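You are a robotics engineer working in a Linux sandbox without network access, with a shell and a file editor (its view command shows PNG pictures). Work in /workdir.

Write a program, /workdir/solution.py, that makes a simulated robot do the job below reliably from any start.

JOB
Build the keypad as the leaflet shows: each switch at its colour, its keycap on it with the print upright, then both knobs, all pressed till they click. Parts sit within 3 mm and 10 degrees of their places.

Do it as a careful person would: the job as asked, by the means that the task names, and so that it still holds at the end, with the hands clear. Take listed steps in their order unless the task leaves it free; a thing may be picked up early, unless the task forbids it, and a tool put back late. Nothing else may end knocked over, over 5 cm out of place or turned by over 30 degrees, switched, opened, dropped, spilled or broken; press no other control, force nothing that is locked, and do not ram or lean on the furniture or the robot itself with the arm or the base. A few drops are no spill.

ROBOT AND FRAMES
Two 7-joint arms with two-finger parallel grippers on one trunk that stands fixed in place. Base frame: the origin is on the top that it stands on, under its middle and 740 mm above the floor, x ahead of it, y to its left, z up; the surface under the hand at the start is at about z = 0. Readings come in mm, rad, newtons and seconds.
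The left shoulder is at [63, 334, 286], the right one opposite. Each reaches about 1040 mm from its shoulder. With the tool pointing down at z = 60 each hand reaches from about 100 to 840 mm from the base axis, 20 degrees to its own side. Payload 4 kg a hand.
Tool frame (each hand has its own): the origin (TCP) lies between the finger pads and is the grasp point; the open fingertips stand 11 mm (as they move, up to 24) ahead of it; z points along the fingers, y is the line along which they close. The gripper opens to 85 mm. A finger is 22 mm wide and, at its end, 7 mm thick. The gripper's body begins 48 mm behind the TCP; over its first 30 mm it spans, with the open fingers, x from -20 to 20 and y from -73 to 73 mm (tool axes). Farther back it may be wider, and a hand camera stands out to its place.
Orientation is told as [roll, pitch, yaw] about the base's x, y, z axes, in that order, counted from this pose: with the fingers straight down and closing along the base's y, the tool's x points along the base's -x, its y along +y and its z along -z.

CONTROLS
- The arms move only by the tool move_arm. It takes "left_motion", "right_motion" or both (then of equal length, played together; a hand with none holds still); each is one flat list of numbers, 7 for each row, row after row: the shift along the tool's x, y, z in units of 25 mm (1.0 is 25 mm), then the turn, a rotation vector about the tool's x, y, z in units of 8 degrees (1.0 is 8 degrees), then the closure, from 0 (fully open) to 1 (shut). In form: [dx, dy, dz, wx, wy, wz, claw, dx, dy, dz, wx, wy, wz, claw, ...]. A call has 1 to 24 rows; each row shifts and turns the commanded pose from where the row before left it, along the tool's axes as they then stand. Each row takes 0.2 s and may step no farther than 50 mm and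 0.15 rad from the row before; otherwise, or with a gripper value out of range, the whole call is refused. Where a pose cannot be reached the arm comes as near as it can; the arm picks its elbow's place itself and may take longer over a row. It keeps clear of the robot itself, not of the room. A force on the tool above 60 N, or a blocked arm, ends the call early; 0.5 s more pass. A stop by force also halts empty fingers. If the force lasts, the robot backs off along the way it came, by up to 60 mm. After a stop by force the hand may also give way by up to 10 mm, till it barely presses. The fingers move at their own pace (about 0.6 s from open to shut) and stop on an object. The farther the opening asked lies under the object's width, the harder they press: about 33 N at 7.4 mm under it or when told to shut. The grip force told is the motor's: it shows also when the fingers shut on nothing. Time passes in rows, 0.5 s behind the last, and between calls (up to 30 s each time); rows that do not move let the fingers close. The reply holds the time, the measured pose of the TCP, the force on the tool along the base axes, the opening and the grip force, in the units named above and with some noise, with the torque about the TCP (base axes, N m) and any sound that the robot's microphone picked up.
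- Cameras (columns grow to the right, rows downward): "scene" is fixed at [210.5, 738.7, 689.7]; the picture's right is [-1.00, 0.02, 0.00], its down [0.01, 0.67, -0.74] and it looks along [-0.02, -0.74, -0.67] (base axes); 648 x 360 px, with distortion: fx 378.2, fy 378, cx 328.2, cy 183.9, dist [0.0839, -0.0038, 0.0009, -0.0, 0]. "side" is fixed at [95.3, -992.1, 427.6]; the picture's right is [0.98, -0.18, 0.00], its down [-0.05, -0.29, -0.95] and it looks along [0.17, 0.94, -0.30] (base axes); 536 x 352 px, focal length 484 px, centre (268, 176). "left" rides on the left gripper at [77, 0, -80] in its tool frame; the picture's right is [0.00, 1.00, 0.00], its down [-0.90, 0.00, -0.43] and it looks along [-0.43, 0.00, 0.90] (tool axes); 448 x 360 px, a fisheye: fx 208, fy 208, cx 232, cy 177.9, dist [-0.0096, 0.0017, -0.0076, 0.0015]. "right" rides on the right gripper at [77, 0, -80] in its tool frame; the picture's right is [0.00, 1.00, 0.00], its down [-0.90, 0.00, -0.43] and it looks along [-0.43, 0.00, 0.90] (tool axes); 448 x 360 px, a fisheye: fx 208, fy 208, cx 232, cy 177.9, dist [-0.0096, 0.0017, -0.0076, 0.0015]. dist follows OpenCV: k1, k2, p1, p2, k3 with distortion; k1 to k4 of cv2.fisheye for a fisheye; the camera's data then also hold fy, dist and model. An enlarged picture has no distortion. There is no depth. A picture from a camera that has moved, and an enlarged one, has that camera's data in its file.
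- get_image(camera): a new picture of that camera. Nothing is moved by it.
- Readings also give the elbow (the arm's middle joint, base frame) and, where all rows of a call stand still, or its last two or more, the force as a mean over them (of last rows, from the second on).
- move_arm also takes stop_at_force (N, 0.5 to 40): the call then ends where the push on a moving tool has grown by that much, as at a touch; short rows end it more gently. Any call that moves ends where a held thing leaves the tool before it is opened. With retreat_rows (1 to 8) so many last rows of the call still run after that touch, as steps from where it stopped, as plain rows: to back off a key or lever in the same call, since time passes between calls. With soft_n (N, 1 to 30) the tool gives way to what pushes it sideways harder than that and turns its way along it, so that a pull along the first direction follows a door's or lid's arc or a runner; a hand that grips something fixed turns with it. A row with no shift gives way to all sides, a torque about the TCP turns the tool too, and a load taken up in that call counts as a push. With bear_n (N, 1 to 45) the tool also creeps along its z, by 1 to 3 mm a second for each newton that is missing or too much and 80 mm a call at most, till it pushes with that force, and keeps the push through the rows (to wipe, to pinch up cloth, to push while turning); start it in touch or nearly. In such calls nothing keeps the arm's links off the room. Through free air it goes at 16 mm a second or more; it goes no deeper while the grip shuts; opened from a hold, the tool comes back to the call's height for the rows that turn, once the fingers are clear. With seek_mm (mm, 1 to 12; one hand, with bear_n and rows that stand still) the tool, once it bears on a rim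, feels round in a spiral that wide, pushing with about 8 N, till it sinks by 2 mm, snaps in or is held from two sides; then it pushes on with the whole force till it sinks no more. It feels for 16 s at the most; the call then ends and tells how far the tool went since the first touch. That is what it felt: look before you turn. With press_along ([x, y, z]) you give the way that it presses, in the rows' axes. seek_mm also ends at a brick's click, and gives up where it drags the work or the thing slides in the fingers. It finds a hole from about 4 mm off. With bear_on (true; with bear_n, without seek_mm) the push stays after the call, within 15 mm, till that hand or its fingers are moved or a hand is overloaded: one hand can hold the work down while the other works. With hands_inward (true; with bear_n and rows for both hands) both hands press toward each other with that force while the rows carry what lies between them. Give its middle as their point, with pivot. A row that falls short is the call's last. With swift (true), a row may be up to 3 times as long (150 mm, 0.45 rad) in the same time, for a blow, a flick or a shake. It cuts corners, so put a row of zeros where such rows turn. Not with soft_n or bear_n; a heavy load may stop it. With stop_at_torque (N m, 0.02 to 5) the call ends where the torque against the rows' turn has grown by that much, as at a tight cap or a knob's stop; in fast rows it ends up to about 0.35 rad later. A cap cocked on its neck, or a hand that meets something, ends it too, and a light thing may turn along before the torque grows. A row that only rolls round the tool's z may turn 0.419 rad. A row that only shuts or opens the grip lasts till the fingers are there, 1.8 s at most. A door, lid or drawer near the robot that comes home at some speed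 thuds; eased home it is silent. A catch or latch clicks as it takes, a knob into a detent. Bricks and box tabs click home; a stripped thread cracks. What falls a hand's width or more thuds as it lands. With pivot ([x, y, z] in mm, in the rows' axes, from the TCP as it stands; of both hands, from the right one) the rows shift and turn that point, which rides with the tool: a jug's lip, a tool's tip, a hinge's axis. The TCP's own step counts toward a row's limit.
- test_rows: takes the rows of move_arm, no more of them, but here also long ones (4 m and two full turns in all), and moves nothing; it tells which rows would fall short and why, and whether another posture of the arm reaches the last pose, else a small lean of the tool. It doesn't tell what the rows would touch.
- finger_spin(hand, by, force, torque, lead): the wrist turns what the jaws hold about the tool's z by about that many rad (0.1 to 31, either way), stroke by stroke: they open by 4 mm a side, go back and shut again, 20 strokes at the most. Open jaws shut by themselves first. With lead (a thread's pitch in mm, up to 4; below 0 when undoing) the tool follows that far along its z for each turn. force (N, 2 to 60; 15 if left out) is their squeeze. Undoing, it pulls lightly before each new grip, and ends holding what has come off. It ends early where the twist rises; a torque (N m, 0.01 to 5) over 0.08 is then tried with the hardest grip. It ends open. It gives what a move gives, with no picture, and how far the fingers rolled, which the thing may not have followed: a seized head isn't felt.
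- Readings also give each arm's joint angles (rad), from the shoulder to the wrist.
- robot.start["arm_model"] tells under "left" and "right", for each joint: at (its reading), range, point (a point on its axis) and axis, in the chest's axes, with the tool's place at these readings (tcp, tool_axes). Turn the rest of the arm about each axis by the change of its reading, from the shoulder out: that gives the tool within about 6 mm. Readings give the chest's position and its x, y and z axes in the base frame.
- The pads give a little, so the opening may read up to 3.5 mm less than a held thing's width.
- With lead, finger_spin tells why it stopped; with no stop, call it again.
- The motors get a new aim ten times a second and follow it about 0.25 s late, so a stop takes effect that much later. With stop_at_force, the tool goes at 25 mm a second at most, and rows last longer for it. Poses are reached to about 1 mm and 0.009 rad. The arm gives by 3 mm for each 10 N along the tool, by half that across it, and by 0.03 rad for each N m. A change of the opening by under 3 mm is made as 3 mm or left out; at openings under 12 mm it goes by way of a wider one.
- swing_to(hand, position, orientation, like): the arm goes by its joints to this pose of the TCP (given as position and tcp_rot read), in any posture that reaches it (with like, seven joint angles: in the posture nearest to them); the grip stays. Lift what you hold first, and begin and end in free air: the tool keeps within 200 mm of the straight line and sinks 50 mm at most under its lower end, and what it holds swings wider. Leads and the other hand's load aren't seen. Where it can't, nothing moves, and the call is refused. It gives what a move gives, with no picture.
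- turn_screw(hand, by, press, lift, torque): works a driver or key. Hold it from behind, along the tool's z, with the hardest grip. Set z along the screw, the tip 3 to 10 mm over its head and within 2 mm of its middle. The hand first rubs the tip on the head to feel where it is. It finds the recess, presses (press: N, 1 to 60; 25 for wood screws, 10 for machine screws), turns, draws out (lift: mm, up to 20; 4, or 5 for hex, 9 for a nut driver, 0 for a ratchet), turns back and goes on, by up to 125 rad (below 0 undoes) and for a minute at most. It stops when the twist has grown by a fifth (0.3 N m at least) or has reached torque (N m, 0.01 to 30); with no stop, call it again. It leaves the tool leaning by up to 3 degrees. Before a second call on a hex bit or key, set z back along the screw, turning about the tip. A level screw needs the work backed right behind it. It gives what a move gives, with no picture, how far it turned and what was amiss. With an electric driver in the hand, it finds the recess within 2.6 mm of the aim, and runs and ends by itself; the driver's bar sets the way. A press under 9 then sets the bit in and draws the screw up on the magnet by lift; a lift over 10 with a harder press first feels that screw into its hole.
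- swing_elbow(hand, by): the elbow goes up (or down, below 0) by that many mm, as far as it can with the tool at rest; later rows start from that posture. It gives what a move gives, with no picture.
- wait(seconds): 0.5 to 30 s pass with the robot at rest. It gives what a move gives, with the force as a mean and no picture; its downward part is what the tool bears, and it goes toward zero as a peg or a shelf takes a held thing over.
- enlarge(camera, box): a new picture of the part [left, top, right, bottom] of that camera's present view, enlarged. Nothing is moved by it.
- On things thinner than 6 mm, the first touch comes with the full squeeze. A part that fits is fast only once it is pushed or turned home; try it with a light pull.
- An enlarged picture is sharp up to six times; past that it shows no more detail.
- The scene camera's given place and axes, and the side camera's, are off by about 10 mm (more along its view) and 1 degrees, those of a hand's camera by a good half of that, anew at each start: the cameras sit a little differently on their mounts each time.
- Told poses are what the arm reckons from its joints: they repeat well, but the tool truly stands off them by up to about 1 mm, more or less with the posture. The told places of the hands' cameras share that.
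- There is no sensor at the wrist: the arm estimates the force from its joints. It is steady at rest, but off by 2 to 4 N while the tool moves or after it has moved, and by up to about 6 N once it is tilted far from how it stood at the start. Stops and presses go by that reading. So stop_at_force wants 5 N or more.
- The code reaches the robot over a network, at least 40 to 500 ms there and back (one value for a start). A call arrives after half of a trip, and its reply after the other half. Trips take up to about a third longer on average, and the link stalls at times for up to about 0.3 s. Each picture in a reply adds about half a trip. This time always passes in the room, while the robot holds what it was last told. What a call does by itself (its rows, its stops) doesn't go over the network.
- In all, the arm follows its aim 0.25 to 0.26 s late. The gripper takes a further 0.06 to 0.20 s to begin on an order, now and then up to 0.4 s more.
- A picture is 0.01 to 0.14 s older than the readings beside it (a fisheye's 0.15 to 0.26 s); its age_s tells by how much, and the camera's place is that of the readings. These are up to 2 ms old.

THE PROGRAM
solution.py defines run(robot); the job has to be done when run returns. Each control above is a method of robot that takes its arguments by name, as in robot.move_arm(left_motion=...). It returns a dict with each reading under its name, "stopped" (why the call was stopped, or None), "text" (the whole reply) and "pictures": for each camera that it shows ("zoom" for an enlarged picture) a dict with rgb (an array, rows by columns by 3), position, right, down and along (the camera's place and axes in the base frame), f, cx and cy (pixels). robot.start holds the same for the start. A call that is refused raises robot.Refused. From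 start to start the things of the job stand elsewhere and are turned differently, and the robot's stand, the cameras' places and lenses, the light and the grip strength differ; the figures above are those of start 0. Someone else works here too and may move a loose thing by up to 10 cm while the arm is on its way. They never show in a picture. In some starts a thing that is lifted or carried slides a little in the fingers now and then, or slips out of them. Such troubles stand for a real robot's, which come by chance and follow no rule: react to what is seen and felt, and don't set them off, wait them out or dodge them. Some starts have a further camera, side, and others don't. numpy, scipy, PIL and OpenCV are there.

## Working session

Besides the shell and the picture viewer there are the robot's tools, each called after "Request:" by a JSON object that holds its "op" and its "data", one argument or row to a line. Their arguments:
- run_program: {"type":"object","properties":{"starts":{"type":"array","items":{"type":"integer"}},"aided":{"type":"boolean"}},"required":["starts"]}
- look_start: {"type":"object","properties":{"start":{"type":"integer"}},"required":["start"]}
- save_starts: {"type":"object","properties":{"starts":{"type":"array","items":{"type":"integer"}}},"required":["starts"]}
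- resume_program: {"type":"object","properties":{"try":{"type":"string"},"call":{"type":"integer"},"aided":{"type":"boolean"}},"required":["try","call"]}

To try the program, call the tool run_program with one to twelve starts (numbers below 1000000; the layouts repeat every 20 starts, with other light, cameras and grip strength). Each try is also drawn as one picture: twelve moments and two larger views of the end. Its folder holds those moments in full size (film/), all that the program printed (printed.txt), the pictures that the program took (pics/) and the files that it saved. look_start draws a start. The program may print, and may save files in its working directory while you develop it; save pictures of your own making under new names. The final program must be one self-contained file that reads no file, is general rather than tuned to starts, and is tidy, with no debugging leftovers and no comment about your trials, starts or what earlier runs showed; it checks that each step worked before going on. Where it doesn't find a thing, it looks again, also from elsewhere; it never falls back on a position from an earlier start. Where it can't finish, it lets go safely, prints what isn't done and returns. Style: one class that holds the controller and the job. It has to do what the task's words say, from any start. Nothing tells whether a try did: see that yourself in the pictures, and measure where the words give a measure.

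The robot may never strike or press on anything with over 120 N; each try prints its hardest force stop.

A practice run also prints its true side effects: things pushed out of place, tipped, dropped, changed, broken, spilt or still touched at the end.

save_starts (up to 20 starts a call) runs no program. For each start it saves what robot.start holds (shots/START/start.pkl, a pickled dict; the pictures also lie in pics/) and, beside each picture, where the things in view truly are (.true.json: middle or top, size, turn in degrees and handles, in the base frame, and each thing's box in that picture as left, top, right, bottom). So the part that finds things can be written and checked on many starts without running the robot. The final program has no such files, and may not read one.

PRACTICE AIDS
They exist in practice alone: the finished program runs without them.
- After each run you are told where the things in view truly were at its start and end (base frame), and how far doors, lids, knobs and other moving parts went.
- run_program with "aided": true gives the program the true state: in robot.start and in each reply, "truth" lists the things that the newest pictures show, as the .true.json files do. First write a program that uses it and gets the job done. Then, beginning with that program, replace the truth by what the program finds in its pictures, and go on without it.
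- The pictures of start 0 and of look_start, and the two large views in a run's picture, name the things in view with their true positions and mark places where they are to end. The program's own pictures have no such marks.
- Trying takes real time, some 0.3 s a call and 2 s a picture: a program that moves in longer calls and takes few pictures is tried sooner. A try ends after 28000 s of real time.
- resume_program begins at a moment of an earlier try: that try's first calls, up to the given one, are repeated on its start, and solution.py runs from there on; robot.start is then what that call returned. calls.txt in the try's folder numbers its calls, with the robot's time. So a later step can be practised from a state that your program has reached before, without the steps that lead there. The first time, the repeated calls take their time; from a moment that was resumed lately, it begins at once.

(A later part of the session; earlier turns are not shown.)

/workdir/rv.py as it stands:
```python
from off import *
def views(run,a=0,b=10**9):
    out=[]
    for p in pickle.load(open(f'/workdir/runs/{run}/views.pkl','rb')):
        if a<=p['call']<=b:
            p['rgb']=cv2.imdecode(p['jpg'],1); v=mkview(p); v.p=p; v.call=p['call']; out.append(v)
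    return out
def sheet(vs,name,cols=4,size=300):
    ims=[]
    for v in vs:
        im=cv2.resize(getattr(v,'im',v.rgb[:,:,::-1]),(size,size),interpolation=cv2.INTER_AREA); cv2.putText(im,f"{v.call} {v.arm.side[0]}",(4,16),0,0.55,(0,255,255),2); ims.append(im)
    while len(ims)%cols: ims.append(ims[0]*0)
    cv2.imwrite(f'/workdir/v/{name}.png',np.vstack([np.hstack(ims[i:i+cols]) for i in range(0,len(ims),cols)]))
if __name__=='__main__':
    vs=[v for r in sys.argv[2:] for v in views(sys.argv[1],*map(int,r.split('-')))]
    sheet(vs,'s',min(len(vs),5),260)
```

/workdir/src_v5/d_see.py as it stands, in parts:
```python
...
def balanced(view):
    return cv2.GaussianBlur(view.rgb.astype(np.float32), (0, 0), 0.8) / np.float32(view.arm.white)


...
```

Request:
{"op": "run_program", "data": {
  "starts": [62,48,49,50,51,53,54,55]
}}

```text
start 62: the program ran to its end; ended at 1454 s after 1234 calls; force stops 0; side effects: none; picture: runs/027_start62/film.png
truly, at the start (base frame, mm): keypad case middle [216.0, 221.0, 18.0], turned -71.0 degrees; red key switch middle [237.0, 430.0, 18.0], turned -103.0 degrees; red keycap middle [249.0, 7.0, 11.0], turned 60.0 degrees; orange key switch middle [136.0, 408.0, 9.0], turned 86.0 degrees; orange keycap middle [47.0, 117.0, 5.0], turned -92.0 degrees; yellow key switch middle [237.0, 354.0, 18.0], turned -90.0 degrees; yellow keycap middle [318.0, 223.0, 5.0], turned 73.0 degrees; green key switch middle [64.0, 410.0, 9.0], turned 162.0 degrees; green keycap middle [164.0, -113.0, 5.0], turned 165.0 degrees; teal key switch middle [113.0, 251.0, 9.0], turned 95.0 degrees; teal keycap middle [32.0, 161.0, 5.0], turned 30.0 degrees; blue key switch middle [292.0, 389.0, 8.0], turned -155.0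 degrees; blue keycap middle [286.0, -61.0, 5.0], turned 111.0 degrees; purple key switch middle [150.0, 540.0, 9.0], turned 103.0 degrees; purple keycap middle [112.0, 4.0, 5.0], turned -113.0 degrees; pink key switch middle [301.0, 441.0, 9.0], turned 153.0 degrees
truly, at the end (base frame, mm): keypad case middle [214.0, 219.0, 18.0], turned -71.0 degrees; red key switch middle [220.0, 278.0, 23.0], turned -161.0 degrees; red keycap middle [220.0, 278.0, 33.0], turned -71.0 degrees; orange keycap middle [227.0, 257.0, 33.0], turned -71.0 degrees; yellow key switch middle [235.0, 236.0, 23.0], turned -71.0 degrees; yellow keycap middle [235.0, 236.0, 33.0], turned -71.0 degrees; green keycap middle [242.0, 215.0, 33.0], turned -71.0 degrees; teal key switch middle [175.0, 262.0, 23.0], turned 19.0 degrees; teal keycap middle [175.0, 262.0, 33.0], turned -71.0 degrees; blue key switch middle [182.0, 241.0, 23.0], turned 109.0 degrees; blue keycap middle [182.0, 241.0, 33.0], turned -71.0 degrees; purple keycap middle [189.0, 221.0, 33.0], turned -71.0 degrees; pink key switch middle [196.0, 200.0, 23.0], turned 19.0 degrees; pink keycap middle [196.0, 200.0, 33.0], turned -71.0 degrees; knurled knob middle [208.0, 164.0, 33.0], turned -36.0 degrees; knurled knob middle [253.0, 179.0, 33.0], turned -98.0 degrees
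undone [] calls 1234 real 1537
cpu 168

start 48: the program ran to its end; ended at 1543 s after 1354 calls; force stops 0; side effects: none; picture: runs/027_start48/film.png
truly, at the start (base frame, mm): keypad case middle [216.0, 207.0, 18.0], turned 18.0 degrees; red key switch middle [337.0, 442.0, 18.0], turned -90.0 degrees; red keycap middle [275.0, -2.0, 11.0], turned -93.0 degrees; orange key switch middle [166.0, 329.0, 9.0], turned 157.0 degrees; orange keycap middle [236.0, 46.0, 11.0], turned -10.0 degrees; yellow key switch middle [391.0, 274.0, 9.0], turned 94.0 degrees; yellow keycap middle [301.0, 82.0, 11.0], turned 145.0 degrees; green key switch middle [122.0, 453.0, 9.0], turned -66.0 degrees; green keycap middle [186.0, -124.0, 5.0], turned -33.0 degrees; teal key switch middle [313.0, 348.0, 13.0], turned -171.0 degrees; teal keycap middle [241.0, 90.0, 11.0], turned -101.0 degrees; blue key switch middle [337.0, 384.0, 18.0], turned 79.0 degrees; blue keycap middle [268.0, -134.0, 5.0], turned 172.0 degrees; purple key switch middle [198.0, 384.0, 9.0], turned 66.0 degrees; purple keycap middle [231.0, 2.0, 11.0], turned -8.0 degrees; pink key switch middle [355.0, 481.0, 13.0], turned -91.0 degrees
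truly, at the end (base frame, mm): keypad case middle [214.0, 201.0, 18.0], turned 19.0 degrees; red key switch middle [155.0, 206.0, 23.0], turned -161.0 degrees; red keycap middle [155.0, 206.0, 33.0], turned 19.0 degrees; orange key switch middle [176.0, 214.0, 23.0], turned -71.0 degrees; orange keycap middle [176.0, 214.0, 33.0], turned 20.0 degrees; yellow key switch middle [196.0, 221.0, 23.0], turned 109.0 degrees; yellow keycap middle [196.0, 221.0, 33.0], turned 20.0 degrees; green key switch middle [217.0, 228.0, 23.0], turned -161.0 degrees; green keycap middle [217.0, 228.0, 33.0], turned 20.0 degrees; teal key switch middle [171.0, 161.0, 23.0], turned -160.0 degrees; teal keycap middle [171.0, 161.0, 33.0], turned 20.0 degrees; blue key switch middle [192.0, 168.0, 23.0], turned 19.0 degrees; blue keycap middle [192.0, 168.0, 33.0], turned 19.0 degrees; purple key switch middle [212.0, 176.0, 23.0], turned -161.0 degrees; purple keycap middle [212.0, 176.0, 33.0], turned 20.0 degrees; pink key switch middle [233.0, 183.0, 23.0], turned -160.0 degrees
undone [] calls 1354 real 1622
cpu 188

start 49: the program ran to its end; ended at 1033 s after 951 calls; force stops 0; side effects: none; picture: runs/027_start49/film.png
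truly, at the start (base frame, mm): keypad case middle [164.0, 165.0, 18.0], turned 88.0 degrees; red key switch middle [442.0, 305.0, 9.0], turned -9.0 degrees; red keycap middle [344.0, -16.0, 11.0], turned -94.0 degrees; orange key switch middle [293.0, 298.0, 18.0], turned -90.0 degrees; orange keycap middle [306.0, 33.0, 11.0], turned -11.0 degrees; yellow key switch middle [260.0, 152.0, 9.0], turned 37.0 degrees; yellow keycap middle [355.0, 71.0, 11.0], turned -91.0 degrees; green key switch middle [398.0, 303.0, 9.0], turned 138.0 degrees; green keycap middle [279.0, -78.0, 9.0], turned -8.0 degrees; teal key switch middle [314.0, 182.0, 9.0], turned 165.0 degrees; teal keycap middle [162.0, 21.0, 5.0], turned -38.0 degrees; blue key switch middle [337.0, 298.0, 18.0], turned -90.0 degrees; blue keycap middle [279.0, -231.0, 5.0], turned -28.0 degrees; purple key switch middle [128.0, 273.0, 9.0], turned 7.0 degrees; purple keycap middle [207.0, -66.0, 5.0], turned -125.0 degrees; pink key switch middle [423.0, 431.0, 9.0], turned 95.0 degrees
truly, at the end (base frame, mm): keypad case middle [163.0, 161.0, 18.0], turned 88.0 degrees; red key switch middle [136.0, 108.0, 23.0], turned 88.0 degrees; red keycap middle [136.0, 108.0, 33.0], turned 88.0 degrees; orange key switch middle [137.0, 130.0, 23.0], turned -92.0 degrees; orange keycap middle [137.0, 130.0, 33.0], turned 88.0 degrees; yellow key switch middle [138.0, 152.0, 23.0], turned -2.0 degrees; yellow keycap middle [138.0, 152.0, 33.0], turned 88.0 degrees; green key switch middle [139.0, 174.0, 23.0], turned 178.0 degrees; green keycap middle [139.0, 174.0, 33.0], turned 88.0 degrees; teal key switch middle [184.0, 106.0, 23.0], turned 178.0 degrees; teal keycap middle [184.0, 106.0, 33.0], turned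 88.0 degrees; blue key switch middle [185.0, 128.0, 23.0], turned -92.0 degrees; blue keycap middle [185.0, 128.0, 33.0], turned 88.0 degrees; purple key switch middle [186.0, 150.0, 23.0], turned -2.0 degrees; purple keycap middle [186.0, 150.0, 33.0], turned 88.0 degrees; pink key switch middle [187.0, 172.0, 23.0], turned -92.0 degrees
undone [] calls 951 real 1130
cpu 108

start 50: the program ran to its end; ended at 1186 s after 1063 calls; force stops 0; side effects: none; picture: runs/027_start50/film.png
truly, at the start (base frame, mm): keypad case middle [130.0, 92.0, 18.0], turned -172.0 degrees; red key switch middle [394.0, 251.0, 9.0], turned -80.0 degrees; red keycap middle [287.0, -102.0, 11.0], turned -87.0 degrees; orange key switch middle [186.0, 283.0, 8.0], turned 79.0 degrees; orange keycap middle [97.0, -25.0, 5.0], turned -96.0 degrees; yellow key switch middle [281.0, 138.0, 9.0], turned -124.0 degrees; yellow keycap middle [286.0, 98.0, 5.0], turned -95.0 degrees; green key switch middle [189.0, 431.0, 9.0], turned 55.0 degrees; green keycap middle [175.0, -107.0, 5.0], turned 2.0 degrees; teal key switch middle [244.0, 204.0, 9.0], turned 108.0 degrees; teal keycap middle [289.0, 42.0, 5.0], turned -38.0 degrees; blue key switch middle [367.0, 337.0, 9.0], turned 105.0 degrees; blue keycap middle [282.0, -162.0, 11.0], turned 156.0 degrees; purple key switch middle [243.0, 342.0, 18.0], turned -90.0 degrees; purple keycap middle [243.0, -102.0, 11.0], turned -2.0 degrees; pink key switch middle [392.0, 428.0, 9.0], turned 170.0 degrees
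truly, at the end (base frame, mm): keypad case middle [129.0, 88.0, 18.0], turned -174.0 degrees; red key switch middle [186.0, 69.0, 23.0], turned -83.0 degrees; red keycap middle [186.0, 69.0, 33.0], turned -174.0 degrees; orange key switch middle [164.0, 67.0, 23.0], turned -84.0 degrees; orange keycap middle [164.0, 67.0, 33.0], turned -174.0 degrees; yellow key switch middle [142.0, 64.0, 23.0], turned -84.0 degrees; yellow keycap middle [142.0, 64.0, 33.0], turned -173.0 degrees; green key switch middle [120.0, 62.0, 23.0], turned -83.0 degrees; green keycap middle [120.0, 62.0, 33.0], turned -174.0 degrees; teal key switch middle [181.0, 117.0, 23.0], turned 96.0 degrees; teal keycap middle [181.0, 117.0, 33.0], turned -174.0 degrees; blue key switch middle [159.0, 114.0, 23.0], turned -174.0 degrees; blue keycap middle [159.0, 114.0, 33.0], turned -173.0 degrees; purple key switch middle [137.0, 112.0, 23.0], turned -84.0 degrees; purple keycap middle [137.0, 112.0, 33.0], turned -174.0 degrees; pink key switch middle [115.0, 109.0, 23.0], turned -174.0 degrees
undone [] calls 1063 real 1265
cpu 113

start 51: the program ran to its end; ended at 1213 s after 900 calls; force stops 0; side effects: none; picture: runs/027_start51/film.png
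truly, at the start (base frame, mm): keypad case middle [322.0, 128.0, 18.0], turned -88.0 degrees; red key switch middle [432.0, 258.0, 9.0], turned -169.0 degrees; red keycap middle [347.0, -140.0, 11.0], turned 107.0 degrees; orange key switch middle [255.0, 277.0, 8.0], turned -84.0 degrees; orange keycap middle [236.0, -42.0, 5.0], turned 107.0 degrees; yellow key switch middle [376.0, 235.0, 9.0], turned -153.0 degrees; yellow keycap middle [482.0, 128.0, 5.0], turned -161.0 degrees; green key switch middle [159.0, 351.0, 9.0], turned 41.0 degrees; green keycap middle [255.0, -207.0, 5.0], turned -27.0 degrees; teal key switch middle [217.0, 274.0, 9.0], turned 170.0 degrees; teal keycap middle [216.0, 75.0, 5.0], turned -139.0 degrees; blue key switch middle [337.0, 298.0, 18.0], turned -90.0 degrees; blue keycap middle [410.0, -222.0, 5.0], turned -171.0 degrees; purple key switch middle [293.0, 342.0, 18.0], turned -90.0 degrees; purple keycap middle [190.0, -66.0, 5.0], turned -101.0 degrees; pink key switch middle [237.0, 416.0, 9.0], turned -28.0 degrees
truly, at the end (base frame, mm): keypad case middle [319.0, 128.0, 18.0], turned -86.0 degrees; red key switch middle [340.0, 183.0, 23.0], turned -176.0 degrees; red keycap middle [340.0, 183.0, 33.0], turned -86.0 degrees; orange key switch middle [342.0, 161.0, 23.0], turned 4.0 degrees; orange keycap middle [342.0, 161.0, 33.0], turned -86.0 degrees; yellow key switch middle [343.0, 139.0, 23.0], turned -176.0 degrees; yellow keycap middle [343.0, 139.0, 33.0], turned -86.0 degrees; green key switch middle [345.0, 117.0, 23.0], turned -176.0 degrees; green keycap middle [345.0, 117.0, 33.0], turned -86.0 degrees; teal key switch middle [292.0, 180.0, 23.0], turned -175.0 degrees; teal keycap middle [292.0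, 180.0, 33.0], turned -86.0 degrees; blue key switch middle [294.0, 158.0, 23.0], turned -86.0 degrees; blue keycap middle [294.0, 158.0, 33.0], turned -86.0 degrees; purple key switch middle [295.0, 136.0, 23.0], turned -86.0 degrees; purple keycap middle [295.0, 136.0, 33.0], turned -86.0 degrees; pink key switch middle [297.0, 114.0, 23.0], turned -86.0 degrees
undone [] calls 900 real 1216
cpu 81

start 53: the program ran to its end; ended at 945 s after 844 calls; force stops 0; side effects: none; picture: runs/027_start53/film.png
truly, at the start (base frame, mm): keypad case middle [172.0, 60.0, 18.0], turned 168.0 degrees; red key switch middle [338.0, 226.0, 18.0], turned -91.0 degrees; red keycap middle [439.0, -165.0, 5.0], turned -51.0 degrees; orange key switch middle [293.0, 169.0, 18.0], turned -124.0 degrees; orange keycap middle [227.0, -123.0, 5.0], turned -86.0 degrees; yellow key switch middle [350.0, 117.0, 13.0], turned -104.0 degrees; yellow keycap middle [403.0, -91.0, 5.0], turned 49.0 degrees; green key switch middle [122.0, 277.0, 9.0], turned -152.0 degrees; green keycap middle [128.0, -118.0, 5.0], turned 99.0 degrees; teal key switch middle [179.0, 152.0, 9.0], turned 171.0 degrees; teal keycap middle [190.0, -67.0, 5.0], turned -154.0 degrees; blue key switch middle [417.0, 138.0, 9.0], turned 107.0 degrees; blue keycap middle [419.0, -214.0, 5.0], turned 75.0 degrees; purple key switch middle [294.0, 226.0, 18.0], turned -91.0 degrees; purple keycap middle [293.0, -152.0, 11.0], turned -2.0 degrees; pink key switch middle [282.0, 363.0, 9.0], turned -175.0 degrees
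truly, at the end (base frame, mm): keypad case middle [171.0, 59.0, 18.0], turned 168.0 degrees; red key switch middle [218.0, 23.0, 23.0], turned -102.0 degrees; red keycap middle [218.0, 23.0, 33.0], turned 168.0 degrees; orange key switch middle [197.0, 28.0, 23.0], turned -102.0 degrees; orange keycap middle [197.0, 28.0, 33.0], turned 168.0 degrees; yellow key switch middle [175.0, 33.0, 23.0], turned -102.0 degrees; yellow keycap middle [175.0, 33.0, 33.0], turned 168.0 degrees; green key switch middle [154.0, 37.0, 23.0], turned 78.0 degrees; green keycap middle [154.0, 37.0, 33.0], turned 168.0 degrees; teal key switch middle [229.0, 70.0, 23.0], turned 168.0 degrees; teal keycap middle [229.0, 70.0, 33.0], turned 168.0 degrees; blue key switch middle [207.0, 75.0, 23.0], turned 78.0 degrees; blue keycap middle [207.0, 75.0, 33.0], turned 168.0 degrees; purple key switch middle [186.0, 80.0, 23.0], turned -102.0 degrees; purple keycap middle [186.0, 80.0, 33.0], turned 168.0 degrees; pink key switch middle [164.0, 84.0, 23.0], turned 168.0 degrees
undone [] calls 844 real 1049
cpu 76

start 54: the program ran to its end; ended at 1378 s after 1226 calls; force stops 0; side effects: none; picture: runs/027_start54/film.png
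truly, at the start (base frame, mm): keypad case middle [298.0, 125.0, 18.0], turned -94.0 degrees; red key switch middle [334.0, 363.0, 18.0], turned -93.0 degrees; red keycap middle [435.0, -95.0, 5.0], turned 161.0 degrees; orange key switch middle [212.0, 249.0, 9.0], turned 131.0 degrees; orange keycap middle [134.0, -40.0, 5.0], turned -19.0 degrees; yellow key switch middle [462.0, 204.0, 9.0], turned 171.0 degrees; yellow keycap middle [324.0, -87.0, 11.0], turned -176.0 degrees; green key switch middle [314.0, 453.0, 8.0], turned -100.0 degrees; green keycap middle [254.0, -192.0, 11.0], turned 16.0 degrees; teal key switch middle [267.0, 264.0, 13.0], turned 81.0 degrees; teal keycap middle [215.0, 103.0, 5.0], turned -111.0 degrees; blue key switch middle [332.0, 319.0, 18.0], turned -93.0 degrees; blue keycap middle [393.0, -130.0, 5.0], turned -8.0 degrees; purple key switch middle [228.0, 290.0, 9.0], turned 19.0 degrees; purple keycap middle [277.0, -142.0, 11.0], turned -7.0 degrees; pink key switch middle [425.0, 283.0, 9.0], turned -152.0 degrees
truly, at the end (base frame, mm): keypad case middle [294.0, 124.0, 18.0], turned -91.0 degrees; red key switch middle [320.0, 177.0, 23.0], turned -92.0 degrees; red keycap middle [320.0, 177.0, 33.0], turned -92.0 degrees; orange key switch middle [320.0, 155.0, 23.0], turned 179.0 degrees; orange keycap middle [320.0, 155.0, 33.0], turned -92.0 degrees; yellow key switch middle [319.0, 133.0, 23.0], turned 179.0 degrees; yellow keycap middle [319.0, 133.0, 33.0], turned -91.0 degrees; green key switch middle [319.0, 111.0, 23.0], turned 88.0 degrees; green keycap middle [319.0, 111.0, 33.0], turned -91.0 degrees; teal key switch middle [272.0, 178.0, 23.0], turned 88.0 degrees; teal keycap middle [272.0,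 178.0, 33.0], turned -91.0 degrees; blue key switch middle [272.0, 156.0, 23.0], turned -91.0 degrees; blue keycap middle [272.0, 156.0, 33.0], turned -91.0 degrees; purple key switch middle [271.0, 134.0, 23.0], turned -2.0 degrees; purple keycap middle [271.0, 134.0, 33.0], turned -91.0 degrees; pink key switch middle [271.0, 112.0, 23.0], turned 178.0 degrees
undone [] calls 1226 real 1403
cpu 88

start 55: the program ran to its end; ended at 1845 s after 1845 calls; force stops 0; side effects: none; picture: runs/027_start55/film.png
truly, at the start (base frame, mm): keypad case middle [272.0, 123.0, 18.0], turned -93.0 degrees; red key switch middle [451.0, 332.0, 9.0], turned -58.0 degrees; red keycap middle [464.0, -67.0, 5.0], turned -179.0 degrees; orange key switch middle [293.0, 298.0, 18.0], turned -90.0 degrees; orange keycap middle [293.0, -58.0, 11.0], turned -4.0 degrees; yellow key switch middle [415.0, 166.0, 9.0], turned 51.0 degrees; yellow keycap middle [423.0, -5.0, 5.0], turned 180.0 degrees; green key switch middle [192.0, 308.0, 9.0], turned -144.0 degrees; green keycap middle [221.0, -167.0, 5.0], turned 85.0 degrees; teal key switch middle [307.0, 233.0, 12.0], turned 105.0 degrees; teal keycap middle [189.0, 81.0, 5.0], turned -80.0 degrees; blue key switch middle [471.0, 218.0, 9.0], turned 6.0 degrees; blue keycap middle [362.0, -171.0, 8.0], turned -145.0 degrees; purple key switch middle [320.0, 332.0, 13.0], turned -123.0 degrees; purple keycap middle [293.0, -102.0, 11.0], turned -2.0 degrees; pink key switch middle [414.0, 289.0, 9.0], turned 90.0 degrees
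truly, at the end (base frame, mm): keypad case middle [269.0, 123.0, 18.0], turned -92.0 degrees; red key switch middle [295.0, 176.0, 23.0], turned -92.0 degrees; red keycap middle [295.0, 176.0, 33.0], turned -92.0 degrees; orange key switch middle [295.0, 154.0, 23.0], turned -92.0 degrees; orange keycap middle [295.0, 154.0, 33.0], turned -92.0 degrees; yellow key switch middle [294.0, 132.0, 23.0], turned 88.0 degrees; yellow keycap middle [294.0, 132.0, 33.0], turned -91.0 degrees; green key switch middle [293.0, 110.0, 23.0], turned 178.0 degrees; green keycap middle [293.0, 110.0, 33.0], turned -91.0 degrees; teal key switch middle [247.0, 177.0, 23.0], turned 88.0 degrees; teal keycap middle [247.0, 177.0, 33.0], turned -92.0 degrees; blue key switch middle [247.0, 155.0, 23.0], turned -92.0 degrees; blue keycap middle [247.0, 155.0, 33.0], turned -91.0 degrees; purple key switch middle [246.0, 133.0, 23.0], turned -91.0 degrees; purple keycap middle [246.0, 133.0, 33.0], turned -92.0 degrees; pink key switch middle [246.0, 112.0, 23.0], turned 88.0 degrees
undone ['black-knob'] calls 1845 real 1823
cpu 132
```

```bash
cd /workdir && python sm.py runs/027_start55 | cut -c1-330; n=$(grep -n "fit black-knob" runs/027_start55/log.txt | head -1 | cut -d: -f1); tail -n +$n runs/027_start55/log.txt | grep -v "^ *[0-9]* *~\|SW \|fit_case" | cut -c1-170 | head -90
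```

```text
== runs/027_start55 short 0 undone ['black-knob'] calls 1845 real 1823
cpu 132
   plain: Ld1.6 Rd1.8 Rd1.5 Rd1.1 Ld0.8 Ld1.6 Ld0.7*40 Ld0.3 Ld0.8*40 Ld1.1 Rd0.3 Rd0.9 Rd1.9
   243 green-switch  I! S! i R P i R30 P i R37 d0.7 *25
   444 teal-switch  i R30 P i R35 d4.3 d2.9 *25
   818 blue-keycap  i R20 d0.1 *25
   852 purple-keycap  i R {stopped in row 13 (right hand): SLIP} SEC! i R30 P i R30 P i R d0.6 *25
   1047 black-knob  i R {stopped in row 5 (right hand): SLIP} SEC! I! S! I! I! S! I! FAIL!
   1343 black-knob  S! I! I! S! I! FAIL!
   1591 black-knob  S! I! I! I! S! I! FAIL!
1015  fit black-knob
1022   . identify (knob [420.5 123.5   0.3  -0.    0.    3.8] 0.89)
1022   = inspect black@[421. 124.   8.] knob T0 -> True
1024   = choose black@[421. 124.   8.] knob T0 black-knob -> PLAN right black lean0 yaw34 open30 cost0.0 held[  -0.     0.    29.3 -173.9  -46.6    0. ] spin90 goal[291. 
1024   take PLAN right black lean0 yaw34 open30 cost0.0 held[  -0.     0.    29.3 -173.9  -46.6    0. ] spin90 goal[291.  73.  54.] gl0 T0
1032    > right [420.9, 123.1, 29.2] F [-1.4, 0.9, 2.0] w 30.0 7 []
1032    = feel right [420.7 123.4  29.3 172.4  51.6  -0. ] -> 0.37
1034    = seen_in_hand right -> ([ -0.1   0.   29.4  -0.  179.6   0. ] 0.83)
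1035   = take -> True
1035   insert right black-knob 90
1041    = seen_in_hand right -> ([ -0.1   0.   29.4  -0.  179.6   0.1] 0.83)
1043    > right [291.4, 72.6, 56.1] F [-2.0, -0.2, 3.0] w 19.5 7 ['stopped in row 17 (rig']
1043    = feel right [291.4  72.7  51.7 174.2  44.1  -0.6] 7 1.00 -> 4.38
1044    > right [291.2, 72.6, 54.4] F [-2.6, 0.4, 0.0] w 19.5 25 ['heard: snap', 'stopped in row 12 (rig']
1044    = feel right [291.4  72.6  30.1 173.9  44.   -0.4] 25 1.20 -> 24.30
1047   = is_in right black-knob -> True
1047   = secure right black-knob -> True
1047  = fit -> True
1047  fit black-knob
1054   . identify (knob [398.1  58.4  -0.2  -0.    0.    5.4] 0.88)
1054   = inspect black@[398.  58.   8.] knob T0 -> True
1056   = choose black@[398.  58.   8.] knob T0 black-knob -> PLAN right black lean0 yaw35 open30 cost0.0 held[   0.     0.    29.3 -173.9  -46.6   -0. ] spin90 goal[243. 
1056   take PLAN right black lean0 yaw35 open30 cost0.0 held[   0.     0.    29.3 -173.9  -46.6   -0. ] spin90 goal[243.  74.  54.] gl1 T1
1064    > right [398.1, 58.2, 29.4] F [-1.1, -0.1, 3.1] w 30.9 7 []
1064    = feel right [398.2  58.2  29.3 171.8  53.7  -0. ] -> 0.16
1066    = seen_in_hand right -> ([ -0.1   0.   29.4   0.  179.4   0.1] 0.84)
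1067   = take -> True
1067   insert right black-knob 90
1069    > right [261.9, 71.6, 94.6] F [-0.8, 1.0, 0.9] w 0.0  ['stopped in row 5 (right hand): the held thing left the tool; the commanded pose is now the measured one']
1071   = secure right black-knob -> False
1093   . identify (knob [269.4  76.8  12.3   0.    0.    0.8] 0.13)
1093   = inspect black@[262.  80.  12.] -> False
1093   survey ((210 -15) (80 -15) (80 30) (190 30))
1182   = survey -> True
1195   = inspect black@[326. 106.  12.] -> False
1208   = inspect black@[ 460. -455.   12.] -> False
1208   survey ((440 -10) (290 -25) (140 -30) (40 5))
1327   = survey -> True
1340   = inspect black@[326. 106.  12.] -> False
1340  = fit -> False
1343  fit black-knob
1343   survey ((210 -15) (80 -15) (80 30) (190 30))
1427   = survey -> True
1440   = inspect black@[326. 105.  12.] -> False
1453   = inspect black@[ 339. -458.   12.] -> False
1453   survey ((440 -10) (290 -25) (140 -30) (40 5))
1571   = survey -> True
1591   = inspect black@[327. 104.  12.] -> False
1591  = fit -> False
1591  fit black-knob
1591   survey ((210 -15) (80 -15) (80 30) (190 30))
1676   = survey -> True
1689   = inspect black@[326. 106.  12.] -> False
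1702   . identify (knob [ 365.8 -443.4   95.8  154.8    6.8  -78.3] 0.14)
1702   = inspect black@[ 393. -446.   12.] -> False
1712   = inspect black@[626. 677.  12.] -> False
1712   survey ((440 -10) (290 -25) (140 -30) (40 5))
1829   = survey -> True
1842   = inspect black@[326. 106.  12.] -> False
1842  = fit -> False
```

```bash
cd /workdir && python - <<'P'
from rv import *
vs=views('027_start55',1070,1093)+views('027_start55',1183,1195)+views('027_start55',1328,1340)+views('027_start55',1830,1845)
sheet(vs[:15],'s',5,260)
P
sed -n 57,108p src/d_see.py
```

```text
    """The patches of a colour that could be a part on the table, apart from some known bodies of that colour."""
    mask = cv2.medianBlur(tones(view)[colour] & (1 - paint(view, np.eye(4), known)), 3)
    least = 120 if colour == "black" else 18
    middle = at_height(view.eye, sight(view, [224, 224]), 10)
    bridge = 2 * int(np.clip(1.2 * view.f / norm(middle - view.eye), 1, 12)) + 1
    mask = cv2.morphologyEx(mask, cv2.MORPH_CLOSE, cv2.getStructuringElement(cv2.MORPH_ELLIPSE, (bridge, bridge)))
    border = 1 - cv2.erode(view.open, np.ones((5, 5), np.uint8), borderValue=0)
    found = []
    for outline in cv2.findContours(mask, cv2.RETR_EXTERNAL, cv2.CHAIN_APPROX_NONE)[0]:
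        hull = cv2.convexHull(outline)[:, 0].astype(float)
        moments = cv2.moments(np.float32(hull))
        if moments["m00"] < 6:
            continue
        ray = sight(view, [moments["m10"] / moments["m00"], moments["m01"] / moments["m00"]])
        if ray[2] > -0.3:
            continue
        place = at_height(view.eye, ray, 12)
        rays = sight(view, hull)
        rim = view.eye + rays * (norm(place - view.eye) / (rays @ ray))[:, None]
        area = norm(np.cross(rim - place, np.roll(rim, 1, 0) - place).sum(0)) / 2
        if least < area < 750 and norm(rim - place, axis=1).max() < 22:
            found.append(Record(view=view, colour=colour, hull=hull, ray=ray, place=place, area=area,
                                whole=not border[outline[:, 0, 1], outline[:, 0, 0]].any()))
    return found


def meet(eyes, rays):
    """The point nearest to some sight lines, and how far the worst of them misses it."""
    across = np.eye(3) - rays[..., :, None] * rays[..., None, :]
    point = np.linalg.solve(across.sum(-3) + 1e-9 * np.eye(3), (across @ eyes[..., None]).sum(-3))[..., 0]
    return point, norm(np.cross(point[..., None, :] - eyes, rays), axis=-1).max(-1)


def in_sight(point, eye, obstacles):
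    return not any(hidden(point[None], eye, body.planes)[0] for body in obstacles)


def find_spots(views, colour, known, obstacles):
    """The places where some views show a small thing of one colour, each with the share of them that do."""
    seen = [blob for view in views for blob in blobs(view, colour, known)
            if blob.whole and in_sight(blob.place, view.eye, obstacles)]
    spots = []
    while seen:
        places = np.array([blob.place for blob in seen])
        close = norm(places[:, None] - places, axis=2) < 12
        members = close[close.sum(1).argmax()]
        place = places[members].mean(0)
        watchers = sum(shows(view, place + grid([-12, 12], [-12, 12], [0])).all() for view in views)
        spots.append(new_part(colour, place, min(members.sum() / max(watchers, 2), 1)))
        seen = [blob for blob, member in zip(seen, members) if not member]
    return spots
```

View /workdir/v/s.png

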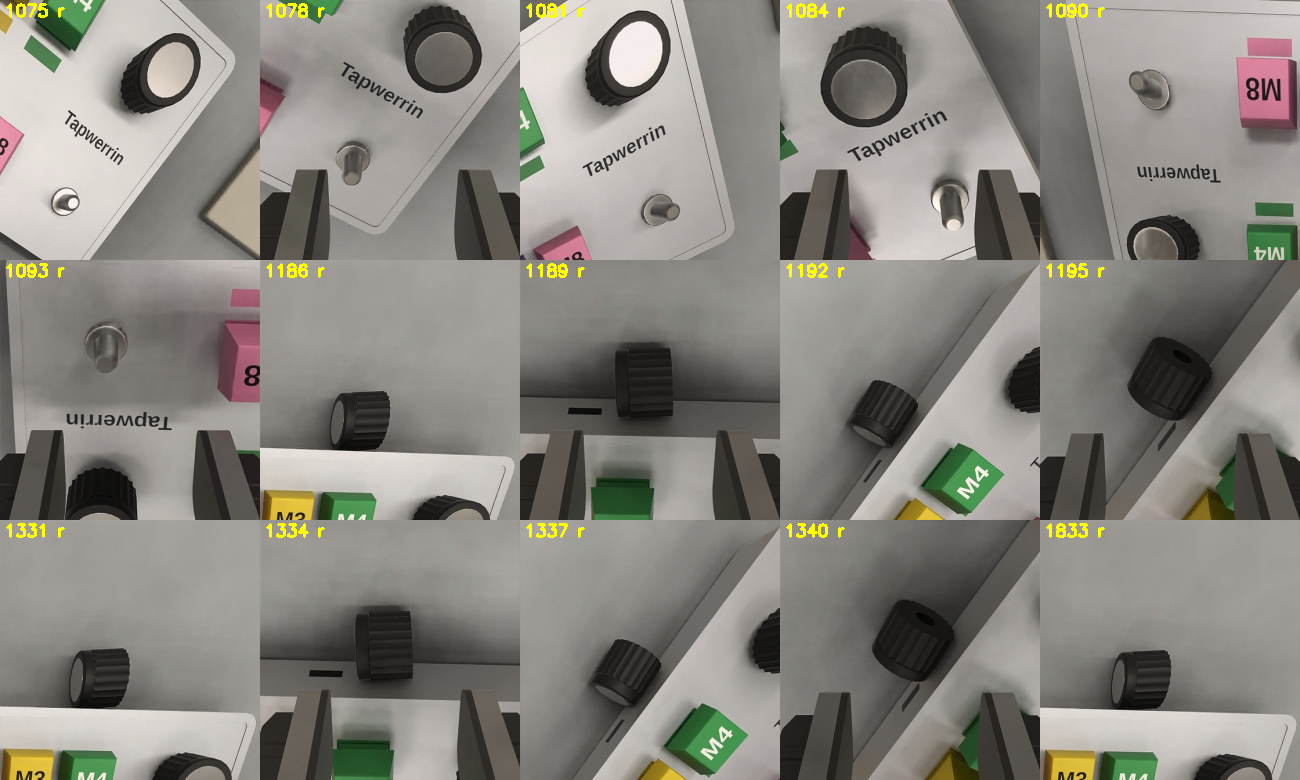

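View /workdir/runs/027_start55/film.png

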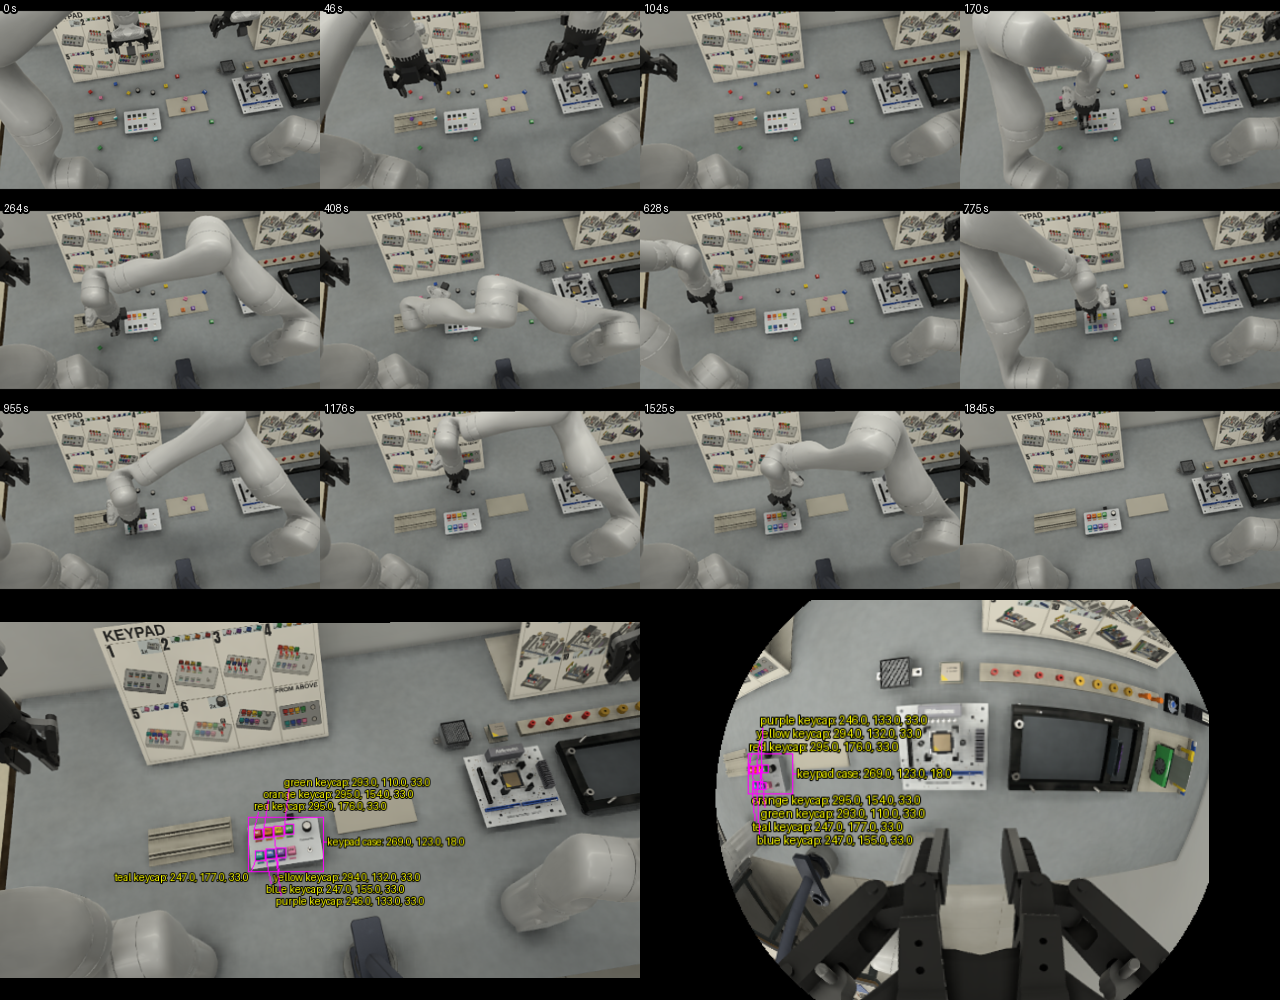

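```bash
cd /workdir && cat src/f_parts.py; grep -n "tones(" src/*.py; python - <<'P'
from rv import *
vs=views('027_start55',1183,1195)+views('027_start55',1075,1075)+views('027_start55',1048,1054)[:2]+views('027_start55',1040,1047)[-1:]
for v in vs:
    val=balanced(v).max(2); im=v.rgb[:,:,::-1].copy()
    for t,c in ((0.53,(0,0,255)),(0.45,(0,255,255)),(0.38,(0,255,0)),(0.3,(255,100,0))):
        cv2.drawContours(im,cv2.findContours(np.uint8(val<t),cv2.RETR_LIST,cv2.CHAIN_APPROX_NONE)[0],-1,c,1)
    v.im=im
sheet(vs,'s',4,380)
P
```

```text
def kinds_of(colour):
    return [KINDS["knob"]] if colour == "black" else [KINDS["switch"], KINDS["keycap"]]


@lru_cache(maxsize=None)
def attitudes(name):
    """Orientations that cover all the ways in which a kind of part can lie."""
    found = []
    for tilt in range(0, 181, 9):
        for bearing in np.linspace(0, 360, max(1, round(40 * np.sin(np.radians(tilt)))), endpoint=False):
            found += [about("z", bearing) @ about("y", tilt) @ about("z", spin)
                      for spin in range(0, 1 if name == "knob" else 90, 9)]
    return np.array(found)


@lru_cache(maxsize=None)
def tinted_points(name):
    """Points on the coloured body of a part; and, for many directions, which of them show from there."""
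    kind = KINDS[name]
    points = np.unique(np.vstack([shape(kind.tinted[:1], spacing=4).marks[:, 0].round(1),
                                  solid(*[body.corners for body in kind.tinted]).corners]), axis=0)
    directions = np.unique(attitudes(name)[:, :, 2].round(4), axis=0)
    showing = np.ones((len(directions), len(points)), bool)
    for (row, direction), body in product(enumerate(directions), kind.model.solids[len(kind.tinted):]):
        showing[row] &= ~hidden(points, direction * 170, body.planes)
    return points, cKDTree(directions), showing


def rough_poses(kind, seen, place):
    """For each range of tilts, the pose of a part whose coloured outline is most like some blobs."""
    points, directions, showing = tinted_points(kind.name)
    rotations = attitudes(kind.name)
    across, spare = [], []
    for blob in seen:
        eye, way = blob.view.eye, unit(place - blob.view.eye)
        rays = sight(blob.view, blob.hull)
        rim = eye + rays * (norm(place - eye) / (rays @ way))[:, None] - place
        across.append(np.array(circle(1, 0, sides=20)) @ turn(swing(UP, way)).T)
        reach = np.float32(across[-1] @ rotations) @ np.float32(points.T)
        reach -= np.float32(99) * ~showing[directions.query(-way @ rotations)[1], None]
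        spare.append((rim @ across[-1].T).max(0) - reach.max(2))
    across, spare = np.vstack(across), np.hstack(spare)
    shifts = spare @ np.linalg.pinv(across).T
    misfit = np.sqrt(0.1 + (spare - shifts @ across.T) ** 2).mean(1)
    bands = np.digitize(angle(rotations[:, :, 2], UP), (4, 22, 40, 65, 94, 120, 150, 176))
    return [pose(rotations[best], place + shifts[best])
            for best in (np.where(bands == band, misfit, np.inf).argmin() for band in range(9))]


def filled(mask):
    outlines = cv2.findContours(mask, cv2.RETR_EXTERNAL, cv2.CHAIN_APPROX_SIMPLE)[0]
    return cv2.drawContours(np.zeros_like(mask), outlines, -1, 1, -1)


def overlap(view, colour, kind, frame):
    """How well the pixels of a colour match the coloured body of a part at a pose, from 0 to 1."""
    expected = paint(view, frame, kind.tinted)
    if apply(inv(frame), view.eye)[2] < kind.waist:
        expected &= 1 - paint(view, frame, kind.model.solids[len(kind.tinted):])
    around = paint(view, frame @ shift(z=kind.waist) @ np.diag([1.3, 1.3, 1.3, 1]) @ shift(z=-kind.waist), [kind.hull])
    expected, found = filled(expected & view.open), filled(cv2.medianBlur(tones(view)[colour], 3) & around)
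    return (expected & found).sum() / max((expected | found).sum(), 1)


def is_upright(frame):
    return angle(frame[:3, 2], UP) < 2.5


def fit_part(views, colour, kind, guess, sway=12):
    """A part's pose near a guess, and how well it explains the pictures, from 0 to 1. What stands upright stays so."""
    lean = 0.05 if is_upright(guess) else sway
    frame, share = fit_pose(views, kind.model, guess, (2, 1.3, 0.8, 0.5, 0.4, 0.3), (3, 3, 3, lean, lean, sway))
    return frame, np.sqrt(share * np.mean([overlap(view, colour, kind, frame) for view in views]))


def identify(colour, kinds, seen):
    """Which of some kinds of part blobs from different sides show, at what pose, and how sure that is."""
    place, _ = meet(np.array([blob.view.eye for blob in seen]), np.array([blob.ray for blob in seen]))
    views = [blob.view for blob in seen]
    fits = [(kind, *fit_part(views, colour, kind, guess), is_upright(guess))
            for kind in kinds for guess in rough_poses(kind, seen, place)]
    fits = [(kind, *fit_part(views, colour, kind, frame), upright)
            for kind, frame, sureness, upright in sorted(fits, key=lambda fit: -fit[2] - 0.1 * fit[3])[:4]]
    return max(fits, key=lambda fit: fit[2] + 0.06 * fit[3])[:3]


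def print_upright(views, frame):
    """A keycap's pose, turned so that its print reads along x; and how clearly the print's M shows that."""
    face = grid(-span(6.6, 0.2), span(6.6, 0.2), [9.3])[:, [1, 0, 2]].reshape(67, 67, 3)
    letter = np.zeros((41, 45), np.float32)
    cv2.polylines(letter, [np.array([(9, 35), (9, 5), (22, 33), (35, 5), (35, 35)])], False, 1, 6)
    letter = cv2.GaussianBlur(letter, (0, 0), 1.5)
    score = np.zeros(4)
    for view in views:
        if angle(view.eye - frame[:3, 3], frame[:3, 2]) < 65 and shows(view, apply(frame, face)).all():
            top = sample(view.light, project(view, apply(frame, face))[0])
            ink = cv2.copyMakeBorder(norm(top - np.median(top, axis=(0, 1)), axis=2), *[6] * 4, cv2.BORDER_CONSTANT)
            score += [cv2.matchTemplate(np.rot90(ink, k)[15:64, 4:55].copy(), letter, cv2.TM_CCOEFF_NORMED).max()
                      for k in range(4)]
    ranked = np.sort(score)
    return frame @ pose(about("z", -90 * score.argmax())), ranked[3] - ranked[2]
src/d_see.py:45:def tones(view):
src/d_see.py:58:    mask = cv2.medianBlur(tones(view)[colour] & (1 - paint(view, np.eye(4), known)), 3)
src/f_parts.py:61:    expected, found = filled(expected & view.open), filled(cv2.medianBlur(tones(view)[colour], 3) & around)
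```

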